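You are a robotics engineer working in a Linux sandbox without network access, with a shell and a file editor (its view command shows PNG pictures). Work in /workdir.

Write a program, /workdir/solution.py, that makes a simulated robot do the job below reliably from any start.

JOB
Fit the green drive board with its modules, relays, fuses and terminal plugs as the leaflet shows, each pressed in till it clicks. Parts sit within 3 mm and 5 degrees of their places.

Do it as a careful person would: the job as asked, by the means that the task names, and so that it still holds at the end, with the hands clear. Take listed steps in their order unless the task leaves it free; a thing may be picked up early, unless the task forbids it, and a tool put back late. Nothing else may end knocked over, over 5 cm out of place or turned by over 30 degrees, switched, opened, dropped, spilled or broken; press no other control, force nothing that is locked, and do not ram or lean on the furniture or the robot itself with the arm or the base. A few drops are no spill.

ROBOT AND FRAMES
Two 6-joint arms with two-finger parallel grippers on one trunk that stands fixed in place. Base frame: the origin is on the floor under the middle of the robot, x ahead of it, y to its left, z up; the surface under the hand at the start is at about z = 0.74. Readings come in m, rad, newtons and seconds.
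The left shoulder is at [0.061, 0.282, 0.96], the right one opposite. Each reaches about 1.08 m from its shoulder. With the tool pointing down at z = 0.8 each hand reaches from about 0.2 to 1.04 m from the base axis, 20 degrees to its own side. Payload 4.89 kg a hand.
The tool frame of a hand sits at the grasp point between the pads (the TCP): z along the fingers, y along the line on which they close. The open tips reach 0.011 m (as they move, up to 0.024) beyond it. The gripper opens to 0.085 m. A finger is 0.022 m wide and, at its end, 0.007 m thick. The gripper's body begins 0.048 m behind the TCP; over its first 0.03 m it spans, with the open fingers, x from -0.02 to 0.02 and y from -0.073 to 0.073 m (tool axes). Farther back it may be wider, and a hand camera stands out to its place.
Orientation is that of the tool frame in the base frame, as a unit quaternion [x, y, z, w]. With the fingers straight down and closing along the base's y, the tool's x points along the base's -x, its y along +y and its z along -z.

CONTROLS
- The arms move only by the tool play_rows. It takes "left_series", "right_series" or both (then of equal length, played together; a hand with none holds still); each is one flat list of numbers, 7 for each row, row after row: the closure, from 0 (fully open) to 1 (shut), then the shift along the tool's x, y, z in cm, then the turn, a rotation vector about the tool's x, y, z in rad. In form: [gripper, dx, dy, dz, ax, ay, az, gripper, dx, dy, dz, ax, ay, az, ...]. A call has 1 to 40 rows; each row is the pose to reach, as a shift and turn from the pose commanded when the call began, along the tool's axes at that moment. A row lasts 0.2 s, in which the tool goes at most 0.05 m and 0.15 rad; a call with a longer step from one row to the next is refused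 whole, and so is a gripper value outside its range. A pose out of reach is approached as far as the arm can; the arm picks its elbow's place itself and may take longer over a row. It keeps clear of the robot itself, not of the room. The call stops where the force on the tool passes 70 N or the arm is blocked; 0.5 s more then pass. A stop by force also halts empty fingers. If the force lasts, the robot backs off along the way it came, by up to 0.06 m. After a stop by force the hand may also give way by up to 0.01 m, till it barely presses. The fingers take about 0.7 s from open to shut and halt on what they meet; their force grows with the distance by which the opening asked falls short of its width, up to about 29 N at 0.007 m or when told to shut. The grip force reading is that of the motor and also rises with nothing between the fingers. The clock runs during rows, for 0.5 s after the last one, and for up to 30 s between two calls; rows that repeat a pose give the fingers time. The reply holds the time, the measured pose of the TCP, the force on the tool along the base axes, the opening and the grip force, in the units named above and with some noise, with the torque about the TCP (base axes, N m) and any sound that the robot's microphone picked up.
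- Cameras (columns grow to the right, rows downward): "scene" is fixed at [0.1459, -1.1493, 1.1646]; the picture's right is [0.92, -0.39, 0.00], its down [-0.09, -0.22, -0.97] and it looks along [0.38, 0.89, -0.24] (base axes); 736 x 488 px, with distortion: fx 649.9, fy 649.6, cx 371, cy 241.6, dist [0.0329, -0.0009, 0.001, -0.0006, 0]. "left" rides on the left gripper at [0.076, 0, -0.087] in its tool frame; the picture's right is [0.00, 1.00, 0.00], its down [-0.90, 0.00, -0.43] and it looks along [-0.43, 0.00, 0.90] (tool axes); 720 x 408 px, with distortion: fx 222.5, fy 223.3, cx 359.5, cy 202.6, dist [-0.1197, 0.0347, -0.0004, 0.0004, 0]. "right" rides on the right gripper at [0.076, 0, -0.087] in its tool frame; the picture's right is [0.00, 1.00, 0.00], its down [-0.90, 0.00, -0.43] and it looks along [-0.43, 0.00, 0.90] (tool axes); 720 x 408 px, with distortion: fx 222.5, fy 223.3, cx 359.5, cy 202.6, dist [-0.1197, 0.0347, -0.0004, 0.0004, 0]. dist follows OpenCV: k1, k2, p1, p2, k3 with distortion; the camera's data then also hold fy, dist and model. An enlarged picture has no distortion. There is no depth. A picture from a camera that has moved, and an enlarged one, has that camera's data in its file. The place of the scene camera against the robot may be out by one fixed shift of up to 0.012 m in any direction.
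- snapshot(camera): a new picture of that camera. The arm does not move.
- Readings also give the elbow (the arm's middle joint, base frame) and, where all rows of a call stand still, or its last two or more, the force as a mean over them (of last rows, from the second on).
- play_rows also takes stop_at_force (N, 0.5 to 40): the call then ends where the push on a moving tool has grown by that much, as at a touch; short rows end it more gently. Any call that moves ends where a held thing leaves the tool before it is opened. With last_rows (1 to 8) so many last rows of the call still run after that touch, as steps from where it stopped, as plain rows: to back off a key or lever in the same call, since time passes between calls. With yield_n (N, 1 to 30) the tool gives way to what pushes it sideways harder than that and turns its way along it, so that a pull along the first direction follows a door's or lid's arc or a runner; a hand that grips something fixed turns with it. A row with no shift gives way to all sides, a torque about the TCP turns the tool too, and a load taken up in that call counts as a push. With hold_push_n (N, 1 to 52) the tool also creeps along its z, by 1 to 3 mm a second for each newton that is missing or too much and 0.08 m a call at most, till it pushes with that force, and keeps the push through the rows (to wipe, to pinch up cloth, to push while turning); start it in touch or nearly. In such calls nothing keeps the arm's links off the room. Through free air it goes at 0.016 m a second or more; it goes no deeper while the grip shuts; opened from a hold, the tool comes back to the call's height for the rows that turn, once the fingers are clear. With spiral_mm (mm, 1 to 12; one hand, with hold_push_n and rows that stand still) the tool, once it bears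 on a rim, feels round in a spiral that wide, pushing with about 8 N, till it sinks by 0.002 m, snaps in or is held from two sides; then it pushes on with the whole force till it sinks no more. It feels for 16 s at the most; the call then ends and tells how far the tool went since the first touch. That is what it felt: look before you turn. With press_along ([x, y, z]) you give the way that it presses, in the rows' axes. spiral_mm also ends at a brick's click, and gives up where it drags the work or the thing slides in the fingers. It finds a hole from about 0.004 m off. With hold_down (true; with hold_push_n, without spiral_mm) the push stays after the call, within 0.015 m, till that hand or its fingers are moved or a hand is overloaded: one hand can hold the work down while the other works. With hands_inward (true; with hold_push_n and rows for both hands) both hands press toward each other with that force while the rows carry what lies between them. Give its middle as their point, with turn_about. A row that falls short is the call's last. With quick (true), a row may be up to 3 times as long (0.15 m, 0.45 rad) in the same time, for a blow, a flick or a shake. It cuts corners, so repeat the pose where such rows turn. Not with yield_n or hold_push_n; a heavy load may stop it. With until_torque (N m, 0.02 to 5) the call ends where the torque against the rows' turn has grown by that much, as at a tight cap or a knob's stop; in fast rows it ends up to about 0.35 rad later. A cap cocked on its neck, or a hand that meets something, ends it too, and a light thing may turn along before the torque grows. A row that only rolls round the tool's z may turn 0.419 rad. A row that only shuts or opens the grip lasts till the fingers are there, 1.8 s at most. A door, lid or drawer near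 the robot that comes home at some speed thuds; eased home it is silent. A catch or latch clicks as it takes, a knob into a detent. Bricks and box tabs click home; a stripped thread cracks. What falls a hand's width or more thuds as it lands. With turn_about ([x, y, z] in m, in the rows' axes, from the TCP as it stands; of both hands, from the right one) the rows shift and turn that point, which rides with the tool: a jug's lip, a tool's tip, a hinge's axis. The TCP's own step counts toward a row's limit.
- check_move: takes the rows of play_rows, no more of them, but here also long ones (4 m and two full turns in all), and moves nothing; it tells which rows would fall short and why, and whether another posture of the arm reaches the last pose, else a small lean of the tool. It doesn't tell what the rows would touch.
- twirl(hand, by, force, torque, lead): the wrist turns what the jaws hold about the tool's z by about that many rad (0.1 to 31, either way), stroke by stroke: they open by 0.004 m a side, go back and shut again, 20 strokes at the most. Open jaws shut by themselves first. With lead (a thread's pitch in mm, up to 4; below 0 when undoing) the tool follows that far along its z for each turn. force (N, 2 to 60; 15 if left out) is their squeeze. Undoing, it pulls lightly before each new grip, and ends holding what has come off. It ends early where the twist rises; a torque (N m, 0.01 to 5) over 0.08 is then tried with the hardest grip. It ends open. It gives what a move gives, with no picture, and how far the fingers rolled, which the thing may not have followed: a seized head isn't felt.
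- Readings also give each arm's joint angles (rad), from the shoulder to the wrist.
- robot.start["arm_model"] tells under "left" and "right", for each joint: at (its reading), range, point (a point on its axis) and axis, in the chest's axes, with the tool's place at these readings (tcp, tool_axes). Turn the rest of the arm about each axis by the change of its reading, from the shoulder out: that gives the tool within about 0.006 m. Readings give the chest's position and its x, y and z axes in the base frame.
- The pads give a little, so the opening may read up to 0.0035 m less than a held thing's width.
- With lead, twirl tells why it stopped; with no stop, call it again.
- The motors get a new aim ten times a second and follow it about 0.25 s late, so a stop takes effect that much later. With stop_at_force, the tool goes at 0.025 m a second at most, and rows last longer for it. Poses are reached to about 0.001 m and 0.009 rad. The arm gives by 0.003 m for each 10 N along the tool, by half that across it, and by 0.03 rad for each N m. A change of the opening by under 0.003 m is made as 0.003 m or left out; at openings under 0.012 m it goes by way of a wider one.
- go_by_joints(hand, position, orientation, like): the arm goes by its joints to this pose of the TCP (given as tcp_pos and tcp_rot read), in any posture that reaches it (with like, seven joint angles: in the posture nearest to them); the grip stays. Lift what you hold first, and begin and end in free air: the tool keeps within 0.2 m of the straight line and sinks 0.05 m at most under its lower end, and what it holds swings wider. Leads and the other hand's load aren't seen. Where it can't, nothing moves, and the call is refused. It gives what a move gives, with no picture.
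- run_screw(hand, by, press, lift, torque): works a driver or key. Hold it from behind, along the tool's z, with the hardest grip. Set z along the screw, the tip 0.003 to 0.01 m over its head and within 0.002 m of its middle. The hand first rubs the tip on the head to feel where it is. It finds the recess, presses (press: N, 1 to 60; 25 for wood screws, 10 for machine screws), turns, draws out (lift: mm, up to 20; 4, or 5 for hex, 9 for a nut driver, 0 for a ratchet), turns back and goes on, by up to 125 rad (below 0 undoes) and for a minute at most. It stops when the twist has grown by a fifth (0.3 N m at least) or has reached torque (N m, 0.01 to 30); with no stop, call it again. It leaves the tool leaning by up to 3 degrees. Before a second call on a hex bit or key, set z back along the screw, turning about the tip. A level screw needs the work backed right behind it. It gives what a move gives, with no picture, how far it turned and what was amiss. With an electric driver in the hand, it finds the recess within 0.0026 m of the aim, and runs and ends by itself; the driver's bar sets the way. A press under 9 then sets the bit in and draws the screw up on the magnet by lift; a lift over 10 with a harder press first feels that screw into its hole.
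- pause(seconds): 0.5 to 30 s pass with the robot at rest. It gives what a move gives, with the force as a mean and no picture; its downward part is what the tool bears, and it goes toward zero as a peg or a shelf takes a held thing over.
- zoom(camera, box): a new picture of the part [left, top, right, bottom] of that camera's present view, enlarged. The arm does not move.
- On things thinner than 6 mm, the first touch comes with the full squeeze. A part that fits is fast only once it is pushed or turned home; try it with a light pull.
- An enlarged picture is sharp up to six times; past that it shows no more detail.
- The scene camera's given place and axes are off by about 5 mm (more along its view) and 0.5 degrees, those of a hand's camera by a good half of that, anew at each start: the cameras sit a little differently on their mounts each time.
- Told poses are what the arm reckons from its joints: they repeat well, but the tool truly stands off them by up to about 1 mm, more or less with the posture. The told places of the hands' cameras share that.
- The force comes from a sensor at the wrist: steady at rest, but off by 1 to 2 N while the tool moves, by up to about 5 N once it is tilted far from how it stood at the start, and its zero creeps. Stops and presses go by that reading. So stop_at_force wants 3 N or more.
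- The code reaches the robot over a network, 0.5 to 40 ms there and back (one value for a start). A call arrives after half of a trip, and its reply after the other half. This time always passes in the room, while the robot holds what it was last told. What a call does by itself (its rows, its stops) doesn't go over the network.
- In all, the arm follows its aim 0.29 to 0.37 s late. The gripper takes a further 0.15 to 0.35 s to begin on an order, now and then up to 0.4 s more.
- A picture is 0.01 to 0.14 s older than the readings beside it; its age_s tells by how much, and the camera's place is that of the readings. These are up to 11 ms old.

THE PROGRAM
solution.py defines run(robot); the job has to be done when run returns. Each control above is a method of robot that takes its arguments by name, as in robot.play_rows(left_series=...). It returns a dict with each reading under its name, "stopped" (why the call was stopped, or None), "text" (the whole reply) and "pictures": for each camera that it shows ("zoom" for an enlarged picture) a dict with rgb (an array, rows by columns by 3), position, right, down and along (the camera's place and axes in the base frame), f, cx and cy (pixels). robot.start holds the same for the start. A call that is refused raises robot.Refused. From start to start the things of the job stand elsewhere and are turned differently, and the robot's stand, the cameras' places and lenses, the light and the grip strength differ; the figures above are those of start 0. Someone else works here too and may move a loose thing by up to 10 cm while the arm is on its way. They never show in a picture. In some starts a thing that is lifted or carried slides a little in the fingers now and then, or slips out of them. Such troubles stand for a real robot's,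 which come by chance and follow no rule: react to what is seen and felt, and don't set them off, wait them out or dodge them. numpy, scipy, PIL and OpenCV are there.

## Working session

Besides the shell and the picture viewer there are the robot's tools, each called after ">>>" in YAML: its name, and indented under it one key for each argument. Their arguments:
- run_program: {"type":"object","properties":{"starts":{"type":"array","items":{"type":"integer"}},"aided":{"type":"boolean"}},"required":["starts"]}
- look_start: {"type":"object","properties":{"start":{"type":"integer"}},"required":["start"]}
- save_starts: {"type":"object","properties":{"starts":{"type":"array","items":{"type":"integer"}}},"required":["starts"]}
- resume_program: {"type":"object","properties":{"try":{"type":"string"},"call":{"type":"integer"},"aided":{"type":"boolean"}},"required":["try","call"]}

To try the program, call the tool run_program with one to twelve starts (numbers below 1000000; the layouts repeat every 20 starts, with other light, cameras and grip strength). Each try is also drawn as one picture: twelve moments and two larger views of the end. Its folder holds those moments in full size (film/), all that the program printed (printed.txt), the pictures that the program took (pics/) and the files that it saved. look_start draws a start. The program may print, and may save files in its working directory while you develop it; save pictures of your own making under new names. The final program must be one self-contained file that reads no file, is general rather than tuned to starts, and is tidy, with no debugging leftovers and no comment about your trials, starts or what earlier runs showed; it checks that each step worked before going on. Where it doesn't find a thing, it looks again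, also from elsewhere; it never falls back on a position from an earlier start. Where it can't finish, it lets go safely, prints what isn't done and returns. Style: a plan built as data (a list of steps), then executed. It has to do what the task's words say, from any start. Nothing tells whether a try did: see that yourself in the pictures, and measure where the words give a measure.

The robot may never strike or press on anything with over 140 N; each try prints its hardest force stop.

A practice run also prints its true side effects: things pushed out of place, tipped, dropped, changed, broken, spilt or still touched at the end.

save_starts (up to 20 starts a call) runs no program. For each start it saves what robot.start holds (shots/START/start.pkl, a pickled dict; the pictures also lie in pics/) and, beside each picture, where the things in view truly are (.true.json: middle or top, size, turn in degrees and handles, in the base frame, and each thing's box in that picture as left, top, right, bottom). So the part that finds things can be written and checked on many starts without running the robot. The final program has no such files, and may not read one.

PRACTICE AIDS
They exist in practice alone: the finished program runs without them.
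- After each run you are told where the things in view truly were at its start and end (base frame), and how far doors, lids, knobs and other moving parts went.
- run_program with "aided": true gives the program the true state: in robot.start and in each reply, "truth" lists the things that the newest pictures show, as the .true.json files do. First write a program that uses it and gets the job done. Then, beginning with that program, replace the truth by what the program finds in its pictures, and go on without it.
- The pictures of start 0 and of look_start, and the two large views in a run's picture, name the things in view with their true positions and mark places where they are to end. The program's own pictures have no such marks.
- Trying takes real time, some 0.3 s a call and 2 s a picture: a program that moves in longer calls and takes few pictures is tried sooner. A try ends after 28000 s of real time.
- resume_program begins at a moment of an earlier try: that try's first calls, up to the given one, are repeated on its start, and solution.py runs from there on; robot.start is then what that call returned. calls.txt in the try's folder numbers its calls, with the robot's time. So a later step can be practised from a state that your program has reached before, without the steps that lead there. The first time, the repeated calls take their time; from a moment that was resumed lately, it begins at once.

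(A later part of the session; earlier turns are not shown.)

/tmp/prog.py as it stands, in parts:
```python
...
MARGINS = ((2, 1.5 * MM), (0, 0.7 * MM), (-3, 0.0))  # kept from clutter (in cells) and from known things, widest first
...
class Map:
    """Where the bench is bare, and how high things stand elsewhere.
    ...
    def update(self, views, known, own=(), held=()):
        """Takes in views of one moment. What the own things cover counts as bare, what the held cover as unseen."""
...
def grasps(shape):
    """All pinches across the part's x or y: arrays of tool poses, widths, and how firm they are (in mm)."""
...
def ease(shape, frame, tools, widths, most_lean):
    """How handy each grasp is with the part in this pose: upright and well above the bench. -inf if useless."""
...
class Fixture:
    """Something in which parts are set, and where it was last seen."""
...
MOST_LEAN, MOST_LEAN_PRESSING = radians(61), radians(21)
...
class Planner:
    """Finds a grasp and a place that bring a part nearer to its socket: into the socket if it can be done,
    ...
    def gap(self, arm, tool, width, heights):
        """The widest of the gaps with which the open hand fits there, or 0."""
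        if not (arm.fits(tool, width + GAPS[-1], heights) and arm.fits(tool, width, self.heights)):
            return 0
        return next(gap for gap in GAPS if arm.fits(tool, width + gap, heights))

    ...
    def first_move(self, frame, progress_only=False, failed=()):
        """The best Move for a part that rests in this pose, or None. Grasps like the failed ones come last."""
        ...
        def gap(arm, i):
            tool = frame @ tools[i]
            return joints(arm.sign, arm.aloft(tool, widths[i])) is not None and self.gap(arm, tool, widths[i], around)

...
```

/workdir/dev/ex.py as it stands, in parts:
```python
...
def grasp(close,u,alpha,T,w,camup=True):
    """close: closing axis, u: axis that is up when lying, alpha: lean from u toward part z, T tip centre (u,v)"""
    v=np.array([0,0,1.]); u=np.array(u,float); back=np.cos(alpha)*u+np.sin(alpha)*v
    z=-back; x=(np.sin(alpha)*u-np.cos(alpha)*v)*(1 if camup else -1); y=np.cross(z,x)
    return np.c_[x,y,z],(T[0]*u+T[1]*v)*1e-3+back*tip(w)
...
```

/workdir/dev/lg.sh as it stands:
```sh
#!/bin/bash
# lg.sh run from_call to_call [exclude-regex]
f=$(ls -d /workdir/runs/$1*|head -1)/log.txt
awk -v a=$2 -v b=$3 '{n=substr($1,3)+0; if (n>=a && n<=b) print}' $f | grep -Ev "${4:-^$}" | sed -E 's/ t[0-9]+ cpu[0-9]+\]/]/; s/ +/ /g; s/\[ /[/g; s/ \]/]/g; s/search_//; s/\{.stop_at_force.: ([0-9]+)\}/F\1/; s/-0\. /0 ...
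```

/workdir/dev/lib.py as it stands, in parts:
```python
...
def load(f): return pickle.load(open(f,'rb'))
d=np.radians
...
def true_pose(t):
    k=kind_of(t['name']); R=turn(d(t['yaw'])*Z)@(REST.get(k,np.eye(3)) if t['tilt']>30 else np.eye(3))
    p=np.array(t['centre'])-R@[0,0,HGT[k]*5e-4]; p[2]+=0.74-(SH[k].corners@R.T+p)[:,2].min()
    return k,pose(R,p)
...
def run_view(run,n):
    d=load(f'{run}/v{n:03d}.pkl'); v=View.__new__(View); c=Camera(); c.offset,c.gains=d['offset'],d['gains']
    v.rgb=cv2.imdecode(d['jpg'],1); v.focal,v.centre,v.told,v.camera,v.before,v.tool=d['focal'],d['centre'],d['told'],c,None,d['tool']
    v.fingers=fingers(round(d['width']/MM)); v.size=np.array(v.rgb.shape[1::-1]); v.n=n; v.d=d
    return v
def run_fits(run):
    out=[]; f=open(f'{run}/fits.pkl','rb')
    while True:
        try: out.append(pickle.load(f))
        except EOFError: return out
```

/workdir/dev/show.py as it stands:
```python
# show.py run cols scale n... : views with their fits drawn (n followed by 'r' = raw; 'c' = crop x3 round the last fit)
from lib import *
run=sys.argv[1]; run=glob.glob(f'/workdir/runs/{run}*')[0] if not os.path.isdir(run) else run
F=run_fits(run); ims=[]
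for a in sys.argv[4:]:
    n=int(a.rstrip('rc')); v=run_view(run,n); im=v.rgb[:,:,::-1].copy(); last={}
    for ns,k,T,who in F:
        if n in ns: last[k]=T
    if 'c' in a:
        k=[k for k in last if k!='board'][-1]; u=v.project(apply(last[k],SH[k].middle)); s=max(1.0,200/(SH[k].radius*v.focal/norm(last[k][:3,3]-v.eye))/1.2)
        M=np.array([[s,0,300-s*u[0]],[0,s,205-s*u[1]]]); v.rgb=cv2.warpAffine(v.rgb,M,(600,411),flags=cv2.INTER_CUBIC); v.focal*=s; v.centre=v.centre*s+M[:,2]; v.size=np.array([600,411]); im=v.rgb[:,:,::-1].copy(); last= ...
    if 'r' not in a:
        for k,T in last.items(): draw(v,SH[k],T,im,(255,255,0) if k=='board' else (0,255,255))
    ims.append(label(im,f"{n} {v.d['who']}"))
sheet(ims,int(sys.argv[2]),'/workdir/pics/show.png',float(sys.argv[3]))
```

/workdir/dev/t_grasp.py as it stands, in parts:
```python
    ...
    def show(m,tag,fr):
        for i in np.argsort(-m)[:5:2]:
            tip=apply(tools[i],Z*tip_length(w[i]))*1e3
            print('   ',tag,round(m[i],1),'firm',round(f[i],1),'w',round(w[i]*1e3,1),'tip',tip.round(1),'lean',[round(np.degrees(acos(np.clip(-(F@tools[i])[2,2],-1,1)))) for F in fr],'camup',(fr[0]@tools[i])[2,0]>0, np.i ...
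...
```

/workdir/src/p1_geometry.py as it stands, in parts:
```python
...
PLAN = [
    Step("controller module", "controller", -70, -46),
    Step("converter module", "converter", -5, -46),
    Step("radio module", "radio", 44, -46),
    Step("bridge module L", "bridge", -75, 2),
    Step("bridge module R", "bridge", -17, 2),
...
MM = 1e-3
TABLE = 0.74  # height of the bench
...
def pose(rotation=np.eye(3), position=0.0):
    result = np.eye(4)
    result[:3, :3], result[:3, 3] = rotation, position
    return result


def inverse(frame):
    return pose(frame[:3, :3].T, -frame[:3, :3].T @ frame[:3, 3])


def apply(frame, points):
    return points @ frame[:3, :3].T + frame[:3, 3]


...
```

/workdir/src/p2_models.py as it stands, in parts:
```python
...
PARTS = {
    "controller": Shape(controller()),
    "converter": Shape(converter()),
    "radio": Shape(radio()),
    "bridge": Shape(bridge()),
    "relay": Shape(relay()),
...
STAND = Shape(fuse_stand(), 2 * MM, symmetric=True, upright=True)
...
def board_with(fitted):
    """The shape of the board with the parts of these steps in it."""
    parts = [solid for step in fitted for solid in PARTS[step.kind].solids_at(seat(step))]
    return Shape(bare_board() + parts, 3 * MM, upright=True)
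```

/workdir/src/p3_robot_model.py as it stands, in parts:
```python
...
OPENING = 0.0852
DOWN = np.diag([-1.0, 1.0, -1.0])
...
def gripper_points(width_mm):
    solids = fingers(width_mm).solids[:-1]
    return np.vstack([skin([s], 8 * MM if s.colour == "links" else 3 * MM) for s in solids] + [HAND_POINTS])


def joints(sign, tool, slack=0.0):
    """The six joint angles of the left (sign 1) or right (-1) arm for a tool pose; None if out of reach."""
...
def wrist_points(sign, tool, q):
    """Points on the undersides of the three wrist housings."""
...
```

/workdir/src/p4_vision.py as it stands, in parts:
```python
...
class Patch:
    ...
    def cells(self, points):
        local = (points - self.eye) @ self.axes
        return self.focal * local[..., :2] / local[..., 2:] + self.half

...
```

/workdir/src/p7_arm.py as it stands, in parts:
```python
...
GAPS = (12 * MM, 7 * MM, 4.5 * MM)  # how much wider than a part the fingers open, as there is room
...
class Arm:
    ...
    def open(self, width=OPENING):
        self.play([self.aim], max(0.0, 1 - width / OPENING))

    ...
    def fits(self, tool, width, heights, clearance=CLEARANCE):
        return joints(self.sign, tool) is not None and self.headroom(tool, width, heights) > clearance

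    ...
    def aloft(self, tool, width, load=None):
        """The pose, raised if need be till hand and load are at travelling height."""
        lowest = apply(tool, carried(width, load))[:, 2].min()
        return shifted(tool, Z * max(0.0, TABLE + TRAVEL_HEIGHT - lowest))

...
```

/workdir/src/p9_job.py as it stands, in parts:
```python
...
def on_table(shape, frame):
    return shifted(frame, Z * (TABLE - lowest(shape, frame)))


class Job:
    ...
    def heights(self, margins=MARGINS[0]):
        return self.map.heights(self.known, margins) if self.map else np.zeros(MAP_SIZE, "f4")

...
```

>>> run_program:
  starts: [5,12,13,14,15,16,17,18,19]
  aided: true

```text
start 5: the program ran to its end; ended at 1370 s after 581 calls; force stops 0; side effects: none; picture: runs/019_start5/film.png
truly, at the start (base frame, m): drive board middle [0.539, 0.048, 0.754], turned -118.0 degrees; bridge module middle [0.728, 0.346, 0.753], turned 22.0 degrees; bridge module middle [0.598, -0.218, 0.753], turned 37.0 degrees; controller module middle [0.605, 0.324, 0.749], turned 146.0 degrees; converter module middle [0.772, -0.144, 0.75], turned -145.0 degrees; radio module middle [0.74, 0.142, 0.749], turned -116.0 degrees; grey relay middle [0.761, -0.059, 0.753], turned -104.0 degrees; grey relay middle [0.733, -0.271, 0.753], turned 133.0 degrees; yellow fuse middle [0.549, -0.138, 0.744], turned -111.0 degrees; pink fuse middle [0.524, -0.268, 0.744], turned -179.0 degrees; green terminal plug middle [0.398, 0.281, 0.747], turned 38.0 degrees; green terminal plug middle [0.652, -0.124, 0.747], turned 164.0 degrees; orange terminal plug middle [0.687, 0.245, 0.747], turned -137.0 degrees; black post sleeve middle [0.7, 0.415, 0.759], turned -90.0 degrees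; brass thumb nut middle [0.615, 0.41, 0.747], turned -90.0 degrees; black post sleeve middle [0.69, 0.475, 0.759], turned -90.0 degrees
truly, at the end (base frame, m): drive board middle [0.539, 0.048, 0.754], turned -118.0 degrees; bridge module middle [0.576, 0.114, 0.773], turned -118.0 degrees; bridge module middle [0.549, 0.062, 0.773], turned -118.0 degrees; controller module middle [0.531, 0.132, 0.769], turned -118.0 degrees; converter module middle [0.501, 0.074, 0.769], turned -118.0 degrees; radio module middle [0.478, 0.03, 0.777], turned -118.0 degrees; grey relay middle [0.503, -0.026, 0.776], turned -118.0 degrees; grey relay middle [0.524, 0.014, 0.776], turned -118.0 degrees; yellow fuse middle [0.568, -0.005, 0.774], turned 62.0 degrees; pink fuse middle [0.459, -0.006, 0.774], turned 62.0 degrees; green terminal plug middle [0.592, 0.04, 0.771], turned 62.0 degrees; green terminal plug middle [0.619, 0.091, 0.771], turned 62.0 degrees; orange terminal plug middle [0.545, -0.049, 0.771], turned 62.0 degrees; blue bearing bridge middle [0.545, 0.645, 0.755], turned -90.0 degrees; bridge rest middle [0.545, 0.645, 0.746], turned -90.0 degrees; yellow axle collar middle [0.55, 0.49, 0.744], turned -90.0 degrees
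fitted: controller module
fitted: converter module
fitted: radio module
fitted: bridge module L
bridge module R: the part is not where it was
fitted: bridge module R
fitted: relay K1
fitted: relay K2
fitted: pink fuse (4 A)
fitted: yellow fuse (20 A)
fitted: orange plug (12 V IN)
fitted: green plug (MOTOR L)
fitted: green plug (MOTOR R)
calls 581 views 151 sim 1370 cpu 185

start 12: the program ran to its end; ended at 1337 s after 589 calls; force stops 0; side effects: none; picture: runs/019_start12/film.png
truly, at the start (base frame, m): drive board middle [0.703, 0.097, 0.754], turned -90.0 degrees; bridge module middle [0.83, 0.228, 0.753], turned -118.0 degrees; bridge module middle [0.474, 0.06, 0.753], turned 116.0 degrees; controller module middle [0.735, 0.411, 0.749], turned 174.0 degrees; converter module middle [0.839, -0.031, 0.75], turned 92.0 degrees; radio module middle [0.744, 0.311, 0.749], turned 159.0 degrees; grey relay middle [0.642, 0.369, 0.753], turned 109.0 degrees; grey relay middle [0.784, -0.21, 0.753], turned -138.0 degrees; yellow fuse middle [0.548, 0.095, 0.744], turned -40.0 degrees; pink fuse middle [0.672, -0.198, 0.744], turned 159.0 degrees; green terminal plug middle [0.841, 0.068, 0.747], turned 176.0 degrees; green terminal plug middle [0.487, -0.211, 0.747], turned -3.0 degrees; orange terminal plug middle [0.474, 0.117, 0.747], turned -106.0 degrees; green axle collar middle [0.595, 0.48, 0.749], turned -90.0 degrees; brass thumb nut middle [0.665, 0.46, 0.747], turned -90.0 degrees; yellow axle collar middle [0.6, 0.54, 0.744], turned -90.0 degrees
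truly, at the end (base frame, m): drive board middle [0.704, 0.097, 0.754], turned -90.0 degrees; bridge module middle [0.705, 0.172, 0.773], turned -90.0 degrees; bridge module middle [0.705, 0.114, 0.773], turned -90.0 degrees; controller module middle [0.657, 0.167, 0.769], turned -89.0 degrees; converter module middle [0.658, 0.102, 0.769], turned -90.0 degrees; radio module middle [0.658, 0.053, 0.778], turned -90.0 degrees; grey relay middle [0.706, 0.06, 0.776], turned -90.0 degrees; grey relay middle [0.706, 0.014, 0.776], turned -90.0 degrees; yellow fuse middle [0.754, 0.064, 0.774], turned 90.0 degrees; pink fuse middle [0.658, 0.012, 0.774], turned 90.0 degrees; green terminal plug middle [0.753, 0.114, 0.771], turned 90.0 degrees; green terminal plug middle [0.753, 0.172, 0.771], turned 90.0 degrees; orange terminal plug middle [0.754, 0.014, 0.771], turned -90.0 degrees; blue bearing bridge middle [0.595, 0.695, 0.755], turned -90.0 degrees; yellow axle collar middle [0.6, 0.54, 0.744], turned -90.0 degrees; blue patch lead middle [0.515, -0.787, 0.743]
fitted: controller module
fitted: converter module
fitted: radio module
fitted: bridge module L
fitted: bridge module R
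fitted: relay K1
fitted: relay K2
fitted: pink fuse (4 A)
fitted: yellow fuse (20 A)
fitted: orange plug (12 V IN)
green plug (MOTOR L): the part is not where it was
fitted: green plug (MOTOR L)
fitted: green plug (MOTOR R)
calls 589 views 151 sim 1337 cpu 154

start 13: the program ran to its end; ended at 953 s after 347 calls; force stops 0; side effects: none; picture: runs/019_start13/film.png
truly, at the start (base frame, m): drive board middle [0.755, -0.024, 0.754], turned -90.0 degrees; bridge module middle [0.746, 0.273, 0.753], turned 170.0 degrees; bridge module middle [0.894, -0.078, 0.753], turned 3.0 degrees; controller module middle [0.754, 0.167, 0.749], turned 48.0 degrees; converter module middle [0.632, -0.182, 0.75], turned -125.0 degrees; radio module middle [0.668, 0.156, 0.749], turned -97.0 degrees; grey relay middle [0.891, -0.014, 0.753], turned 75.0 degrees; grey relay middle [0.99, -0.281, 0.753], turned -65.0 degrees; yellow fuse middle [0.824, -0.31, 0.744], turned -13.0 degrees; pink fuse middle [0.718, -0.335, 0.744], turned -173.0 degrees; green terminal plug middle [0.815, 0.148, 0.747], turned -162.0 degrees; green terminal plug middle [0.912, -0.17, 0.747], turned 133.0 degrees; orange terminal plug middle [0.591, 0.322, 0.747], turned -47.0 degrees; green axle collar middle [0.695, 0.38, 0.749], turned -90.0 degrees; yellow axle collar middle [0.7, 0.44, 0.744], turned -90.0 degrees; brass thumb nut middle [0.765, 0.36, 0.747], turned -90.0 degrees
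truly, at the end (base frame, m): drive board middle [0.755, -0.024, 0.754], turned -90.0 degrees; bridge module middle [0.756, 0.05, 0.773], turned -90.0 degrees; bridge module middle [0.757, -0.007, 0.773], turned -90.0 degrees; controller module middle [0.708, 0.045, 0.769], turned -89.0 degrees; converter module middle [0.709, -0.02, 0.769], turned -89.0 degrees; radio module middle [0.709, -0.069, 0.777], turned -89.0 degrees; grey relay middle [0.757, -0.061, 0.776], turned -89.0 degrees; grey relay middle [0.99, -0.281, 0.753], turned -65.0 degrees; yellow fuse middle [0.824, -0.31, 0.744], turned -13.0 degrees; pink fuse middle [0.718, -0.335, 0.744], turned -173.0 degrees; green terminal plug middle [0.815, 0.148, 0.747], turned -162.0 degrees; green terminal plug middle [0.912, -0.17, 0.747], turned 133.0 degrees; orange terminal plug middle [0.591, 0.322, 0.747], turned -47.0 degrees; blue bearing bridge middle [0.695, 0.595, 0.755], turned -90.0 degrees; bridge rest middle [0.695, 0.595, 0.746], turned -90.0 degrees
fitted: controller module
fitted: converter module
fitted: radio module
fitted: bridge module L
fitted: bridge module R
fitted: relay K1
relay K2: no hand can get at the part
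relay K2: no hand can get at the part
relay K2: no hand can get at the part
relay K2: no hand can get at the part
relay K2: no hand can get at the part
relay K2: no hand can get at the part
relay K2: no hand can get at the part
relay K2: no hand can get at the part
relay K2: no hand can get at the part
relay K2: no hand can get at the part
relay K2: no hand can get at the part
relay K2: no hand can get at the part
relay K2: no hand can get at the part
relay K2: no hand can get at the part
stopped, as too many attempts failed; not fitted: relay K2, pink fuse (4 A), yellow fuse (20 A), orange plug (12 V IN), green plug (MOTOR L), green plug (MOTOR R)
calls 347 views 96 sim 953 cpu 278

start 14: the program ran to its end; ended at 1324 s after 587 calls; force stops 0; side effects: none; picture: runs/019_start14/film.png
truly, at the start (base frame, m): drive board middle [0.625, -0.055, 0.754], turned -90.0 degrees; bridge module middle [0.756, -0.039, 0.753], turned 30.0 degrees; bridge module middle [0.433, -0.139, 0.753], turned -38.0 degrees; controller module middle [0.414, -0.022, 0.749], turned 52.0 degrees; converter module middle [0.566, -0.288, 0.75], turned -148.0 degrees; radio module middle [0.481, -0.009, 0.749], turned -17.0 degrees; grey relay middle [0.558, 0.191, 0.753], turned -46.0 degrees; grey relay middle [0.768, -0.316, 0.753], turned -18.0 degrees; yellow fuse middle [0.442, -0.265, 0.744], turned 79.0 degrees; pink fuse middle [0.609, -0.211, 0.744], turned 35.0 degrees; green terminal plug middle [0.666, 0.094, 0.747], turned 91.0 degrees; green terminal plug middle [0.472, 0.073, 0.747], turned 154.0 degrees; orange terminal plug middle [0.425, 0.077, 0.747], turned 119.0 degrees; fuse stand middle [0.71, -0.265, 0.747], turned -90.0 degrees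; green axle collar middle [0.545, 0.33, 0.749], turned -90.0 degrees; brass thumb nut middle [0.615, 0.31, 0.747], turned -90.0 degrees
truly, at the end (base frame, m): drive board middle [0.625, -0.055, 0.754], turned -90.0 degrees; bridge module middle [0.627, -0.038, 0.773], turned -90.0 degrees; bridge module middle [0.627, 0.02, 0.773], turned -90.0 degrees; controller module middle [0.579, 0.015, 0.769], turned -90.0 degrees; converter module middle [0.579, -0.05, 0.769], turned -90.0 degrees; radio module middle [0.579, -0.099, 0.777], turned -90.0 degrees; grey relay middle [0.627, -0.138, 0.776], turned -90.0 degrees; grey relay middle [0.627, -0.092, 0.776], turned -90.0 degrees; yellow fuse middle [0.675, -0.089, 0.774], turned 90.0 degrees; pink fuse middle [0.579, -0.14, 0.774], turned 90.0 degrees; green terminal plug middle [0.675, -0.038, 0.771], turned 90.0 degrees; green terminal plug middle [0.675, 0.02, 0.771], turned 90.0 degrees; orange terminal plug middle [0.675, -0.138, 0.771], turned 90.0 degrees; blue bearing bridge middle [0.545, 0.545, 0.755], turned -90.0 degrees; bridge rest middle [0.545, 0.545, 0.746], turned -90.0 degrees; black banana plug middle [0.578, -0.616, 0.747], turned -90.0 degrees
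fitted: controller module
fitted: converter module
fitted: radio module
fitted: bridge module L
fitted: bridge module R
fitted: relay K1
fitted: relay K2
fitted: pink fuse (4 A)
fitted: yellow fuse (20 A)
fitted: orange plug (12 V IN)
fitted: green plug (MOTOR L)
fitted: green plug (MOTOR R)
calls 587 views 157 sim 1324 cpu 173

start 15: the program ran to its end; ended at 1313 s after 578 calls; force stops 0; side effects: none; picture: runs/019_start15/film.png
truly, at the start (base frame, m): drive board middle [0.575, -0.105, 0.754], turned -90.0 degrees; bridge module middle [0.657, 0.116, 0.753], turned 53.0 degrees; bridge module middle [0.716, -0.164, 0.753], turned -9.0 degrees; controller module middle [0.551, 0.153, 0.749], turned 166.0 degrees; converter module middle [0.52, -0.289, 0.75], turned 20.0 degrees; radio module middle [0.407, 0.071, 0.749], turned 50.0 degrees; grey relay middle [0.577, 0.074, 0.753], turned -167.0 degrees; grey relay middle [0.683, -0.414, 0.753], turned -20.0 degrees; yellow fuse middle [0.696, 0.032, 0.744], turned 170.0 degrees; pink fuse middle [0.434, -0.159, 0.744], turned -146.0 degrees; green terminal plug middle [0.44, -0.077, 0.747], turned -22.0 degrees; green terminal plug middle [0.607, -0.355, 0.747], turned 101.0 degrees; orange terminal plug middle [0.715, 0.093, 0.747], turned -86.0 degrees; fuse stand middle [0.66, -0.315, 0.747], turned -90.0 degrees; black post sleeve middle [0.64, 0.325, 0.759], turned -90.0 degrees; black post sleeve middle [0.65, 0.265, 0.759], turned -90.0 degrees
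truly, at the end (base frame, m): drive board middle [0.575, -0.105, 0.754], turned -90.0 degrees; bridge module middle [0.577, -0.03, 0.773], turned -90.0 degrees; bridge module middle [0.577, -0.088, 0.773], turned -90.0 degrees; controller module middle [0.529, -0.035, 0.769], turned -90.0 degrees; converter module middle [0.529, -0.1, 0.769], turned -90.0 degrees; radio module middle [0.529, -0.149, 0.777], turned -90.0 degrees; grey relay middle [0.577, -0.188, 0.776], turned -90.0 degrees; grey relay middle [0.577, -0.142, 0.776], turned -90.0 degrees; yellow fuse middle [0.625, -0.139, 0.774], turned 90.0 degrees; pink fuse middle [0.529, -0.19, 0.774], turned 90.0 degrees; green terminal plug middle [0.625, -0.03, 0.771], turned -90.0 degrees; green terminal plug middle [0.625, -0.088, 0.771], turned -90.0 degrees; orange terminal plug middle [0.625, -0.188, 0.771], turned -90.0 degrees; blue bearing bridge middle [0.495, 0.495, 0.755], turned -90.0 degrees; black banana plug middle [0.528, -0.666, 0.747], turned -90.0 degrees; bridge rest middle [0.495, 0.495, 0.746], turned -90.0 degrees
fitted: controller module
fitted: converter module
fitted: radio module
fitted: bridge module L
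fitted: bridge module R
fitted: relay K1
fitted: relay K2
fitted: pink fuse (4 A)
fitted: yellow fuse (20 A)
fitted: orange plug (12 V IN)
green plug (MOTOR L): the part slipped out of the fingers
fitted: green plug (MOTOR L)
fitted: green plug (MOTOR R)
calls 578 views 148 sim 1313 cpu 155

start 16: the program ran to its end; ended at 1277 s after 526 calls; force stops 0; side effects: none; picture: runs/019_start16/film.png
truly, at the start (base frame, m): drive board middle [0.64, -0.04, 0.754], turned -178.0 degrees; bridge module middle [0.587, -0.265, 0.753], turned -46.0 degrees; bridge module middle [0.448, -0.051, 0.753], turned 69.0 degrees; controller module middle [0.556, 0.123, 0.749], turned 85.0 degrees; converter module middle [0.465, 0.098, 0.75], turned 164.0 degrees; radio module middle [0.763, 0.289, 0.749], turned 4.0 degrees; grey relay middle [0.478, 0.243, 0.753], turned -142.0 degrees; grey relay middle [0.583, -0.197, 0.753], turned -16.0 degrees; yellow fuse middle [0.672, -0.185, 0.744], turned 179.0 degrees; pink fuse middle [0.391, -0.261, 0.744], turned -61.0 degrees; green terminal plug middle [0.535, 0.263, 0.747], turned 178.0 degrees; green terminal plug middle [0.781, -0.288, 0.747], turned -173.0 degrees; orange terminal plug middle [0.724, 0.128, 0.747], turned 87.0 degrees; black post sleeve middle [0.69, 0.375, 0.759], turned -90.0 degrees; black post sleeve middle [0.7, 0.315, 0.759], turned -90.0 degrees; brass thumb nut middle [0.62, 0.375, 0.747], turned -90.0 degrees
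truly, at the end (base frame, m): drive board middle [0.64, -0.04, 0.754], turned -178.0 degrees; bridge module middle [0.658, -0.041, 0.773], turned -178.0 degrees; bridge module middle [0.716, -0.039, 0.773], turned -178.0 degrees; controller module middle [0.709, 0.009, 0.769], turned -178.0 degrees; converter module middle [0.644, 0.007, 0.769], turned -178.0 degrees; radio module middle [0.595, 0.005, 0.777], turned -178.0 degrees; grey relay middle [0.558, -0.045, 0.776], turned -178.0 degrees; grey relay middle [0.604, -0.043, 0.776], turned -178.0 degrees; yellow fuse middle [0.672, -0.185, 0.744], turned 179.0 degrees; pink fuse middle [0.391, -0.261, 0.744], turned -61.0 degrees; green terminal plug middle [0.535, 0.263, 0.747], turned 178.0 degrees; green terminal plug middle [0.781, -0.288, 0.747], turned -173.0 degrees; orange terminal plug middle [0.724, 0.128, 0.747], turned 87.0 degrees; blue bearing bridge middle [0.545, 0.545, 0.755], turned -90.0 degrees; bridge rest middle [0.545, 0.545, 0.746], turned -90.0 degrees; black banana plug middle [0.578, -0.616, 0.747], turned -90.0 degrees
fitted: controller module
fitted: converter module
fitted: radio module
fitted: bridge module L
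fitted: bridge module R
fitted: relay K1
fitted: relay K2
pink fuse (4 A): the left arm did not get there (it fell short)
pink fuse (4 A): the left arm did not get there (it fell short)
pink fuse (4 A): the left arm did not get there (it fell short)
pink fuse (4 A): the left arm did not get there (it fell short)
pink fuse (4 A): the left arm did not get there (it fell short)
pink fuse (4 A): the left arm did not get there (it fell short)
pink fuse (4 A): the left arm did not get there (it fell short)
pink fuse (4 A): the left arm did not get there (it fell short)
pink fuse (4 A): the left arm did not get there (it fell short)
pink fuse (4 A): the left arm did not get there (it fell short)
pink fuse (4 A): the left arm did not get there (it fell short)
pink fuse (4 A): the left arm did not get there (it fell short)
pink fuse (4 A): the left arm did not get there (it fell short)
pink fuse (4 A): the left arm did not get there (it fell short)
stopped, as too many attempts failed; not fitted: pink fuse (4 A), yellow fuse (20 A), orange plug (12 V IN), green plug (MOTOR L), green plug (MOTOR R)
calls 526 views 125 sim 1277 cpu 163

start 17: the program ran to its end; ended at 1370 s after 606 calls; force stops 0; side effects: none; picture: runs/019_start17/film.png
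truly, at the start (base frame, m): drive board middle [0.617, -0.044, 0.754], turned -91.0 degrees; bridge module middle [0.569, 0.129, 0.753], turned -30.0 degrees; bridge module middle [0.761, -0.056, 0.753], turned 140.0 degrees; controller module middle [0.482, 0.006, 0.749], turned -73.0 degrees; converter module middle [0.425, -0.311, 0.75], turned 26.0 degrees; radio module middle [0.764, 0.106, 0.749], turned 23.0 degrees; grey relay middle [0.407, 0.002, 0.753], turned -55.0 degrees; grey relay middle [0.781, -0.175, 0.753], turned -85.0 degrees; yellow fuse middle [0.75, 0.014, 0.744], turned 62.0 degrees; pink fuse middle [0.769, -0.294, 0.744], turned -84.0 degrees; green terminal plug middle [0.611, 0.187, 0.747], turned -4.0 degrees; green terminal plug middle [0.487, -0.117, 0.747], turned 163.0 degrees; orange terminal plug middle [0.635, 0.131, 0.747], turned -64.0 degrees; black post sleeve middle [0.7, 0.315, 0.759], turned -90.0 degrees; brass thumb nut middle [0.615, 0.31, 0.747], turned -90.0 degrees; black post sleeve middle [0.69, 0.375, 0.759], turned -90.0 degrees
truly, at the end (base frame, m): drive board middle [0.617, -0.044, 0.754], turned -91.0 degrees; bridge module middle [0.621, 0.03, 0.773], turned -91.0 degrees; bridge module middle [0.62, -0.027, 0.773], turned -91.0 degrees; controller module middle [0.573, 0.027, 0.769], turned -91.0 degrees; converter module middle [0.571, -0.038, 0.769], turned -91.0 degrees; radio module middle [0.57, -0.087, 0.777], turned -91.0 degrees; grey relay middle [0.618, -0.081, 0.776], turned -92.0 degrees; grey relay middle [0.617, -0.127, 0.776], turned -91.0 degrees; yellow fuse middle [0.666, -0.079, 0.774], turned 89.0 degrees; pink fuse middle [0.569, -0.128, 0.774], turned 89.0 degrees; green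 terminal plug middle [0.668, -0.029, 0.771], turned -91.0 degrees; green terminal plug middle [0.669, 0.03, 0.771], turned -92.0 degrees; orange terminal plug middle [0.665, -0.129, 0.771], turned -91.0 degrees; blue bearing bridge middle [0.545, 0.545, 0.755], turned -90.0 degrees; bridge rest middle [0.545, 0.545, 0.746], turned -90.0 degrees; black banana plug middle [0.578, -0.616, 0.747], turned -90.0 degrees
fitted: controller module
converter module: the fingers did not close on the part as expected
fitted: converter module
fitted: radio module
fitted: bridge module L
fitted: bridge module R
fitted: relay K1
fitted: relay K2
fitted: pink fuse (4 A)
fitted: yellow fuse (20 A)
fitted: orange plug (12 V IN)
fitted: green plug (MOTOR L)
fitted: green plug (MOTOR R)
calls 606 views 159 sim 1370 cpu 198

start 18: the program ran to its end; ended at 1667 s after 705 calls; force stops 0; side effects: none; picture: runs/019_start18/film.png
truly, at the start (base frame, m): drive board middle [0.434, -0.073, 0.754], turned -178.0 degrees; bridge module middle [0.761, 0.099, 0.753], turned 60.0 degrees; bridge module middle [0.593, -0.148, 0.753], turned -151.0 degrees; controller module middle [0.637, 0.147, 0.749], turned 117.0 degrees; converter module middle [0.678, 0.045, 0.75], turned 147.0 degrees; radio module middle [0.512, 0.178, 0.749], turned -8.0 degrees; grey relay middle [0.592, 0.235, 0.753], turned 152.0 degrees; grey relay middle [0.684, -0.076, 0.753], turned -147.0 degrees; yellow fuse middle [0.784, -0.005, 0.744], turned -155.0 degrees; pink fuse middle [0.785, -0.072, 0.744], turned 116.0 degrees; green terminal plug middle [0.608, -0.074, 0.747], turned 40.0 degrees; green terminal plug middle [0.576, -0.397, 0.747], turned -106.0 degrees; orange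 terminal plug middle [0.599, 0.065, 0.747], turned -93.0 degrees; green axle collar middle [0.545, 0.33, 0.749], turned -90.0 degrees; brass thumb nut middle [0.615, 0.31, 0.747], turned -90.0 degrees; yellow axle collar middle [0.55, 0.39, 0.744], turned -90.0 degrees
truly, at the end (base frame, m): drive board middle [0.434, -0.073, 0.754], turned -178.0 degrees; bridge module middle [0.509, -0.073, 0.773], turned -178.0 degrees; bridge module middle [0.451, -0.075, 0.773], turned -178.0 degrees; controller module middle [0.503, -0.025, 0.769], turned -178.0 degrees; converter module middle [0.438, -0.028, 0.769], turned -178.0 degrees; radio module middle [0.389, -0.029, 0.778], turned -178.0 degrees; grey relay middle [0.351, -0.078, 0.776], turned -178.0 degrees; grey relay middle [0.397, -0.077, 0.776], turned -178.0 degrees; yellow fuse middle [0.402, -0.125, 0.774], turned -178.0 degrees; pink fuse middle [0.348, -0.03, 0.774], turned -178.0 degrees; green terminal plug middle [0.511, -0.121, 0.771], turned -178.0 degrees; green terminal plug middle [0.453, -0.123, 0.771], turned 2.0 degrees; orange terminal plug middle [0.353, -0.126, 0.771], turned 2.0 degrees; blue bearing bridge middle [0.545, 0.545, 0.755], turned -90.0 degrees; bridge rest middle [0.545, 0.545, 0.746], turned -90.0 degrees; black banana plug middle [0.578, -0.616, 0.747], turned -90.0 degrees
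fitted: controller module
fitted: converter module
radio module: the part slipped out of the fingers
fitted: radio module
bridge module L: the fingers did not close on the part as expected
fitted: bridge module L
fitted: bridge module R
fitted: relay K1
fitted: relay K2
pink fuse (4 A): the part slipped out of the fingers
pink fuse (4 A): the fingers met something on the way down
fitted: pink fuse (4 A)
fitted: yellow fuse (20 A)
fitted: orange plug (12 V IN)
fitted: green plug (MOTOR L)
fitted: green plug (MOTOR R)
calls 705 views 175 sim 1667 cpu 198

start 19: the program ran to its end; ended at 1507 s after 647 calls; force stops 0; side effects: none; picture: runs/019_start19/film.png
truly, at the start (base frame, m): drive board middle [0.564, -0.078, 0.754], turned -88.0 degrees; bridge module middle [0.503, 0.107, 0.753], turned -132.0 degrees; bridge module middle [0.399, -0.095, 0.753], turned 47.0 degrees; controller module middle [0.414, 0.03, 0.749], turned -37.0 degrees; converter module middle [0.72, -0.329, 0.75], turned 84.0 degrees; radio module middle [0.405, 0.173, 0.749], turned 104.0 degrees; grey relay middle [0.552, 0.194, 0.753], turned 136.0 degrees; grey relay middle [0.797, -0.425, 0.753], turned 148.0 degrees; yellow fuse middle [0.686, -0.079, 0.744], turned -67.0 degrees; pink fuse middle [0.706, -0.186, 0.744], turned 114.0 degrees; green terminal plug middle [0.649, 0.104, 0.747], turned -84.0 degrees; green terminal plug middle [0.562, -0.313, 0.747], turned -50.0 degrees; orange terminal plug middle [0.581, 0.116, 0.747], turned -73.0 degrees; fuse stand middle [0.66, -0.315, 0.747], turned -90.0 degrees; green axle collar middle [0.495, 0.28, 0.749], turned -90.0 degrees; brass thumb nut middle [0.565, 0.26, 0.747], turned -90.0 degrees
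truly, at the end (base frame, m): drive board middle [0.562, -0.079, 0.754], turned -89.0 degrees; bridge module middle [0.562, -0.005, 0.773], turned -89.0 degrees; bridge module middle [0.564, -0.062, 0.773], turned -88.0 degrees; controller module middle [0.515, -0.011, 0.769], turned -89.0 degrees; converter module middle [0.516, -0.076, 0.769], turned -88.0 degrees; radio module middle [0.518, -0.125, 0.778], turned -88.0 degrees; grey relay middle [0.567, -0.162, 0.776], turned -88.0 degrees; grey relay middle [0.565, -0.116, 0.776], turned -88.0 degrees; yellow fuse middle [0.613, -0.112, 0.774], turned 91.0 degrees; pink fuse middle [0.519, -0.165, 0.774], turned 91.0 degrees; green terminal plug middle [0.61, -0.003, 0.771], turned 92.0 degrees; green terminal plug middle [0.612, -0.061, 0.771], turned 92.0 degrees; orange terminal plug middle [0.615, -0.161, 0.771], turned 92.0 degrees; blue bearing bridge middle [0.495, 0.495, 0.755], turned -90.0 degrees; black banana plug middle [0.528, -0.666, 0.747], turned -90.0 degrees; bridge rest middle [0.495, 0.495, 0.746], turned -90.0 degrees
fitted: controller module
fitted: converter module
fitted: radio module
fitted: bridge module L
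fitted: bridge module R
fitted: relay K1
fitted: relay K2
fitted: pink fuse (4 A)
fitted: yellow fuse (20 A)
fitted: orange plug (12 V IN)
fitted: green plug (MOTOR L)
fitted: green plug (MOTOR R)
calls 647 views 164 sim 1507 cpu 194
```

```bash
cd /workdir/dev; grep -n "RAISED" ../runs/019_start16/log.txt | head -5 | cut -c1-150; n=$(grep -m1 "fell short" ../runs/019_start16/log.txt | sed 's/\[c\([0-9]*\).*/\1/'); W=330 ./lg.sh 019_start16 $((n-22)) $((n+22)) "search_bench|sightings|inspect search"; echo; grep -m1 -B6 "no hand" ../runs/019_start13/log.txt | cut -c1-170; grep -A2 -B2 "advance\|first_move None" ../runs/019_start13/log.txt | head -12 | cut -c1-170
```

```text
90:[c121 v40 t282 cpu51] inspect RAISED Unseen no loose part of its shape is there
98:[c126 v42 t301 cpu58] inspect RAISED Unseen no loose part of its shape is there
270:[c350 v99 t838 cpu145] pick RAISED Trouble the left arm did not get there (it fell short)
277:[c363 v101 t871 cpu146] pick RAISED Trouble the left arm did not get there (it fell short)
284:[c376 v103 t904 cpu148] pick RAISED Trouble the left arm did not get there (it fell short)
[c328 v94] hold 94 s1099 c0.67 e0.85 p=[556.7 -44.7 807.5] up=[0 0 1] yaw=-178
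[c328 v94] measure_hold moved [0.28 0.2 0.11] rot [0 0 0]
[c329 v95] track near [95] board s15209 c0.75 e0.81 p=[640.3 -39 740.5] up=[0 0 1] yaw=-178
[c331 v95] rows left 9 F5 [556.9 -44.5 807.5] [0.5, -0.1, 0.6] 0.0259 
[c332 v95] rows left 23 F28 [557.7 -44.3 794.5] [1.8, -0.1, 1.7] 0.0259 STOP heard: snap
[c334 v95] press relay K2 True ========= goal [557.461 -44.228 795.269]
[c337 v96] track near [96] board s34648 c0.70 e0.78 p=[640.6 -38.9 740.4] up=[0 0 1] yaw=-178
[c339 v97] track near [97] board s35595 c0.74 e0.78 p=[640.5 -39 740.4] up=[0 0 1] yaw=-178
[c346 v99] find pink fuse p=[404.9 -252.4 743.9] up=[0 1 0.02] yaw=-60
[c346 v99] first_move left -> fuse stand p=[30 0 4.5] up=[0 0 1] yaw=180 | w28.0 gap12.0 tip[0 5.4 12] z[0 -0.77 -0.64]
[c350 v99] rows left 9 {} [383.1 -200.6 851] [1.4, -2.1, -0.4] 0.0396 left hand out of reach, approached as far as the arm can: row 4 (row 4: the arm would meet the other arm; short by 0.033 m and 0.105 rad)
[c350 v99] pick RAISED Trouble the left arm did not get there (it fell short)
[c359 v101] find pink fuse p=[404.8 -252.6 743.9] up=[0 1 0.02] yaw=-61
[c359 v101] first_move left -> fuse stand p=[30 0 4.5] up=[0 0 1] yaw=180 | w28.0 gap12.0 tip[0 5.4 12] z[0 -0.77 -0.64]
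[c363 v101] rows left 9 {} [381.8 -199.3 852.2] [1.0, -1.7, -0.7] 0.04 left hand out of reach, approached as far as the arm can: row 4 (row 4: the arm would meet the other arm; short by 0.035 m and 0.105 rad)
[c363 v101] pick RAISED Trouble the left arm did not get there (it fell short)
[c372 v103] find pink fuse p=[405 -252.6 743.9] up=[0 1 0.02] yaw=-60
[c372 v103] first_move left -> fuse stand p=[30 0 4.5] up=[0 0 1] yaw=180 | w28.0 gap12.0 tip[0 5.4 12] z[0 -0.77 -0.64]

[c256 v70 t618 cpu102]    inspect search_anyhow [69, 70] relay s2451 c0.84 e0.59 p=[ 997.7 -297.   753.1] up=[ 1.    0.01 -0.04] yaw=124
[c256 v70 t618 cpu102] find relay p=[ 997.3 -296.6  753. ] up=[ 1. -0.  0.] yaw=23
[c256 v70 t618 cpu105] first_move None
[c256 v70 t618 cpu107] first_move None
[c256 v70 t618 cpu110] first_move None
[c260 v71 t638 cpu110]    inspect search_near [71] relay s990 c0.87 e0.56 p=[ 996.4 -296.5  753. ] up=[ 1. -0. -0.] yaw=36
[c260 v71 t638 cpu110]    sightings search_bench [71] relay s994 c0.87 e0.56 p=[ 996.4 -296.5  753. ] up=[ 1. -0. -0.] yaw=40
--
[c263 v72 t646 cpu117]    inspect search_anyhow [71, 72] relay s2095 c0.74 e0.48 p=[ 997.8 -296.6  754.9] up=[ 0.99  0.13 -0.07] yaw=174
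[c263 v72 t646 cpu117] find relay p=[ 996.9 -296.3  753. ] up=[ 1.  0. -0.] yaw=121
[c263 v72 t646 cpu120] first_move None
[c263 v72 t646 cpu123] first_move None
```

```bash
cd /workdir/dev; cat > t_plan.py <<'EOF'
from lib import *
class FakeArm(Arm):
    def __init__(s,side):
        s.side=side; s.sign=1 if side=='left' else -1; s.width=OPENING; s.park=pose(DOWN,(0.4,0.6*s.sign,1.08)); s.tool=s.aim=s.park; s.unreached=[]
def setup(run,n,kind,nfit=0):
    F=run_fits(run); sv=[run_view(run,i) for i in range(1,7)]; last={}
    for i in range(1,n+1):
        v=run_view(run,i); last[v.d['side']]=v.camera
    for v in sv: v.camera=last[v.d['side']]
    B=[T for ns,k,T,w in F if k=='board' and w=='track' and max(ns)<=n][-1]
    S=[T for ns,k,T,w in F if k=='stand' and max(ns)<=n]
    t=[x for i in range(1,7) for x in sv[i-1].d['truth'] or [] if x['name']=='fuse stand']
    stand=Fixture('fuse stand',STAND,true_pose(t[0])[1] if t else S[0]); board=Fixture('board',board_with(PLAN[:nfit]),B)
    m=Map(sv,[board.thing,stand.thing])
    T=[T for ns,k,T,w in F if k==kind and w=='inspect' and ns==[n-1,n]][0]; sh=PARTS[kind]; T=on_table(sh,T)
    m.update([run_view(run,n-1)],[board.thing,stand.thing],[(sh,T)])
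    return m,board,stand,T
if __name__=='__main__':
    run='/workdir/runs/'+sys.argv[1]; n=int(sys.argv[2]); step=PLAN[int(sys.argv[3])]
    m,board,stand,T=setup(run,n,step.kind,int(sys.argv[3])); sh=PARTS[step.kind]
    H=m.heights([board.thing,stand.thing],MARGINS[0]); im=cv2.applyColorMap(np.clip(np.sqrt(H/0.28)*255,0,255).astype('u1'),cv2.COLORMAP_JET)
    i,j=cells(apply(T,sh.corners)); im[i,j]=255
    cv2.imwrite('/workdir/pics/show.png',cv2.resize(im[::-1,::-1],None,fx=0.6,fy=0.6))
    arms=[FakeArm('right'),FakeArm('left')]
    tools,widths,firm=grasps(sh); merit=firm+ease(sh,T,tools,widths,MOST_LEAN); ok=np.flatnonzero(np.isfinite(merit)); print(len(ok),'usable')
    for arm in arms:
        a=[i for i in ok if joints(arm.sign,T@tools[i]) is not None]; b=[i for i in a if joints(arm.sign,arm.aloft(T@tools[i],widths[i])) is not None]
        c=[i for i in b if arm.fits(T@tools[i],widths[i]+GAPS[-1],H)]; print(arm.side,len(a),len(b),len(c))
    mv=Planner(step,arms,board,stand,H).first_move(T); print(mv and (mv.arm.side,mv.fixture.name,(T@mv.grasp.tool).round(3)))
EOF
python3 t_plan.py 019_start13 70 6; cp ../pics/show.png ../pics/map13.png; cd ..; python3 dev/show.py 019_start13 2 0.8 4 69 70 71
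```

```text
8408 usable
right 2496 2116 0
left 0 0 0
None
```

View /workdir/pics/map13.png

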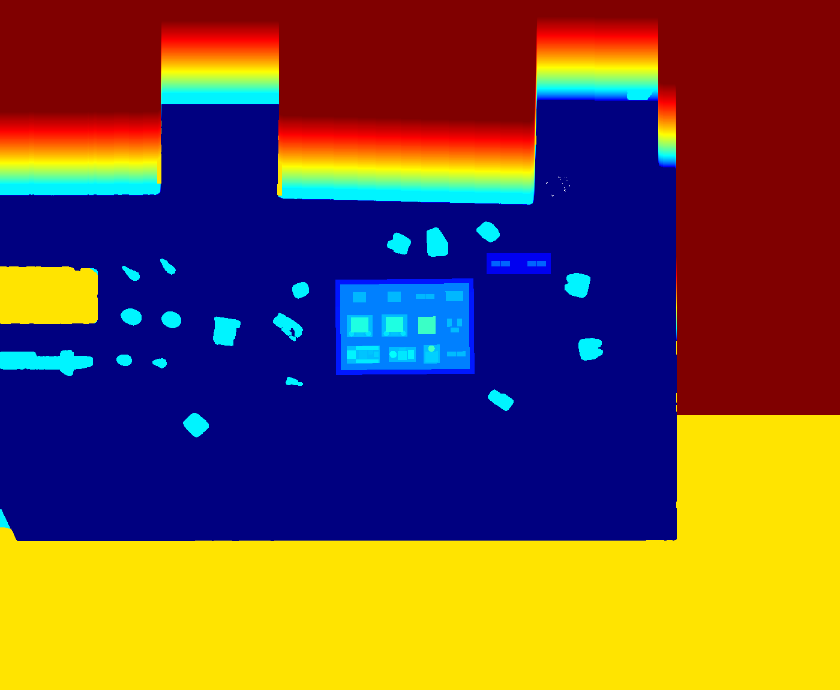

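View /workdir/pics/show.png

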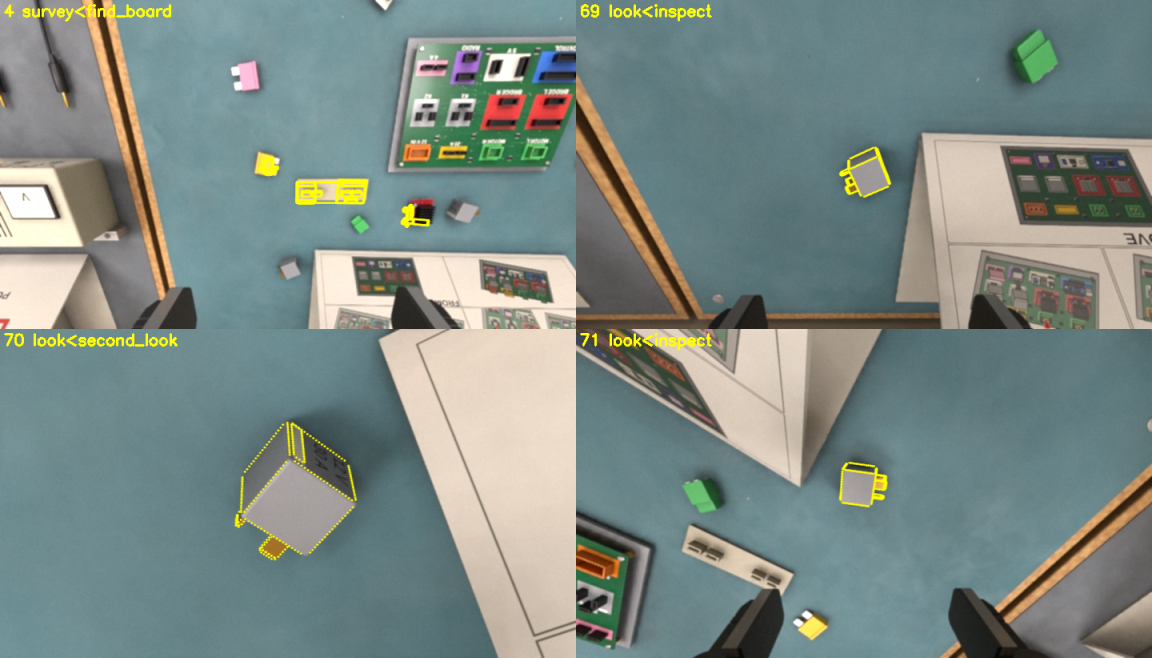

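```bash
cd /workdir/dev; cat > t_p13.py <<'EOF'
from t_plan import *
run='/workdir/runs/019_start13'; m,board,stand,T=setup(run,70,'relay',6); sh=PARTS['relay']; arm=FakeArm('right')
print(T.round(3))
tools,widths,firm=grasps(sh); merit=firm+ease(sh,T,tools,widths,MOST_LEAN); ok=np.flatnonzero(np.isfinite(merit))
ok=[i for i in ok if joints(arm.sign,T@tools[i]) is not None]
H=m.heights([board.thing,stand.thing],MARGINS[2])
i0,j0=cells(np.array([0.99,-0.26,0])); print('tall along y at x=1.0..1.1'); 
for x in (0.96,0.97,0.98,1.0,1.05,1.1):
    row=m.tall[cells(np.array([[x,y,0] for y in np.arange(-0.26,-0.225,0.002)]))]; print(x,(row*1e3).round())
for name,HH in (('H',H),('tall',m.tall),('tall-3',cv2.erode(m.tall,np.ones((7,7)))),('tall-6',cv2.erode(m.tall,np.ones((13,13))))):
    res=[]
    for i in ok:
        tool=T@tools[i]; pts=np.vstack([apply(tool,gripper_points(round((widths[i]+GAPS[-1])/MM))),wrist_points(-1,tool,joints(-1,tool))])
        h=HH[cells(pts)]; gap=np.where(h>0,pts[:,2]-TABLE-h,1); k=gap.argmin()
        res.append((gap[k],i,apply(inverse(tool),pts[k])*1e3,pts[k]*1e3,tool[:3,2],tool[:3,0],joints(-1,arm.aloft(tool,widths[i])) is not None))
    res.sort(key=lambda r:-r[0]); print(name,sum(r[0]>0 for r in res))
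    for r in res[:400:100]: print('  %.1f'%(r[0]*1e3),r[2].round(),r[3].round(),'z',r[4].round(2),'x',r[5].round(2),r[6],'merit %.1f'%merit[r[1]])
EOF
python3 t_p13.py; grep -l leaflet ../shots/13/pics/*.true.json | head -1 | xargs python3 -c "
import json,sys
for t in json.load(open(sys.argv[1])):
    if 'leaf' in t['name']: print(t)"
```

```text
[[ 0.     0.91  -0.415  0.997]
 [ 0.     0.415  0.91  -0.297]
 [ 1.    -0.     0.     0.753]
 [ 0.     0.     0.     1.   ]]
tall along y at x=1.0..1.1
0.96 [0. 0. 0. 0. 0. 0. 0. 0. 0. 0. 0. 0. 2. 6. 6. 6. 6. 6.]
0.97 [ 0.  0.  0.  0.  0.  0.  0.  0.  0.  0. 16. 20. 22. 26. 26. 26. 26. 26.]
0.98 [ 0.  0.  0.  0.  0.  0.  0.  0.  0.  0. 36. 40. 42. 46. 46. 46. 46. 46.]
1.0 [ 0.  0.  0.  0.  0.  0.  0.  0.  0. 12. 76. 80. 82. 86. 86. 86. 86. 86.]
1.05 [  0.   0.   0.   0.   0.   0.   0.   0.   0. 112. 176. 180. 182. 186. 186. 186. 186. 186.]
1.1 [  0.   0.   0.   0.   0.   0.   0.   0.  42. 212. 276. 280. 280. 280. 280. 280. 280. 280.]
H 0
  -83.2 [  7.  51. -12.] [1023. -230.  789.] z [ 0.14 -0.31 -0.94] x [-0.39  0.85 -0.34] False merit 11.4
  -86.3 [ 13.  51. -12.] [1023. -229.  786.] z [ 0.14 -0.31 -0.94] x [-0.39  0.85 -0.34] False merit 13.2
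  -87.3 [  0.  51. -12.] [1024. -231.  787.] z [ 0.18 -0.38 -0.91] x [-0.38  0.82 -0.42] True merit 9.4
  -88.3 [ 13.  51. -12.] [1024. -231.  786.] z [ 0.21 -0.45 -0.87] x [-0.36  0.79 -0.5 ] True merit 10.0
tall 0
  -83.2 [  7.  51. -12.] [1023. -230.  789.] z [ 0.14 -0.31 -0.94] x [-0.39  0.85 -0.34] False merit 11.4
  -86.3 [ 13.  51. -12.] [1023. -229.  786.] z [ 0.14 -0.31 -0.94] x [-0.39  0.85 -0.34] False merit 13.2
  -87.3 [  0.  51. -12.] [1024. -231.  787.] z [ 0.18 -0.38 -0.91] x [-0.38  0.82 -0.42] True merit 9.4
  -88.3 [ 13.  51. -12.] [1024. -231.  786.] z [ 0.21 -0.45 -0.87] x [-0.36  0.79 -0.5 ] True merit 10.0
tall-3 0
  -75.9 [ 13.  51. -12.] [1022. -229.  788.] z [ 0.14 -0.31 -0.94] x [-0.39  0.85 -0.34] False merit 11.8
  -79.2 [ 13.  51. -12.] [1024. -232.  787.] z [ 0.14 -0.31 -0.94] x [-0.39  0.85 -0.34] False merit 13.8
  -80.5 [ 20.  51. -12.] [1016. -215.  769.] z [ 0.29 -0.64 -0.71] x [-0.29  0.64 -0.71] True merit 8.9
  -81.4 [ 13.  51. -12.] [1023. -230.  785.] z [ 0.14 -0.31 -0.94] x [-0.39  0.85 -0.34] False merit 13.7
tall-6 0
  -66.9 [ 13.  51. -12.] [1021. -226.  787.] z [ 0.14 -0.31 -0.94] x [-0.39  0.85 -0.34] False merit 11.7
  -71.3 [  0.  51. -12.] [1024. -231.  787.] z [ 0.24 -0.52 -0.82] x [-0.34  0.75 -0.57] True merit 10.3
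  -72.6 [ 13.  51. -12.] [1023. -230.  783.] z [ 0.14 -0.31 -0.94] x [-0.39  0.85 -0.34] False merit 14.2
  -73.5 [ 20.  51. -12.] [1023. -231.  782.] z [ 0.21 -0.45 -0.87] x [-0.36  0.79 -0.5 ] True merit 9.7Traceback (most recent call last):
  File "<string>", line 3, in <module>
    for t in json.load(open(sys.argv[1])):
                            ~~~~~~~~^^^
IndexError: list index out of range
```

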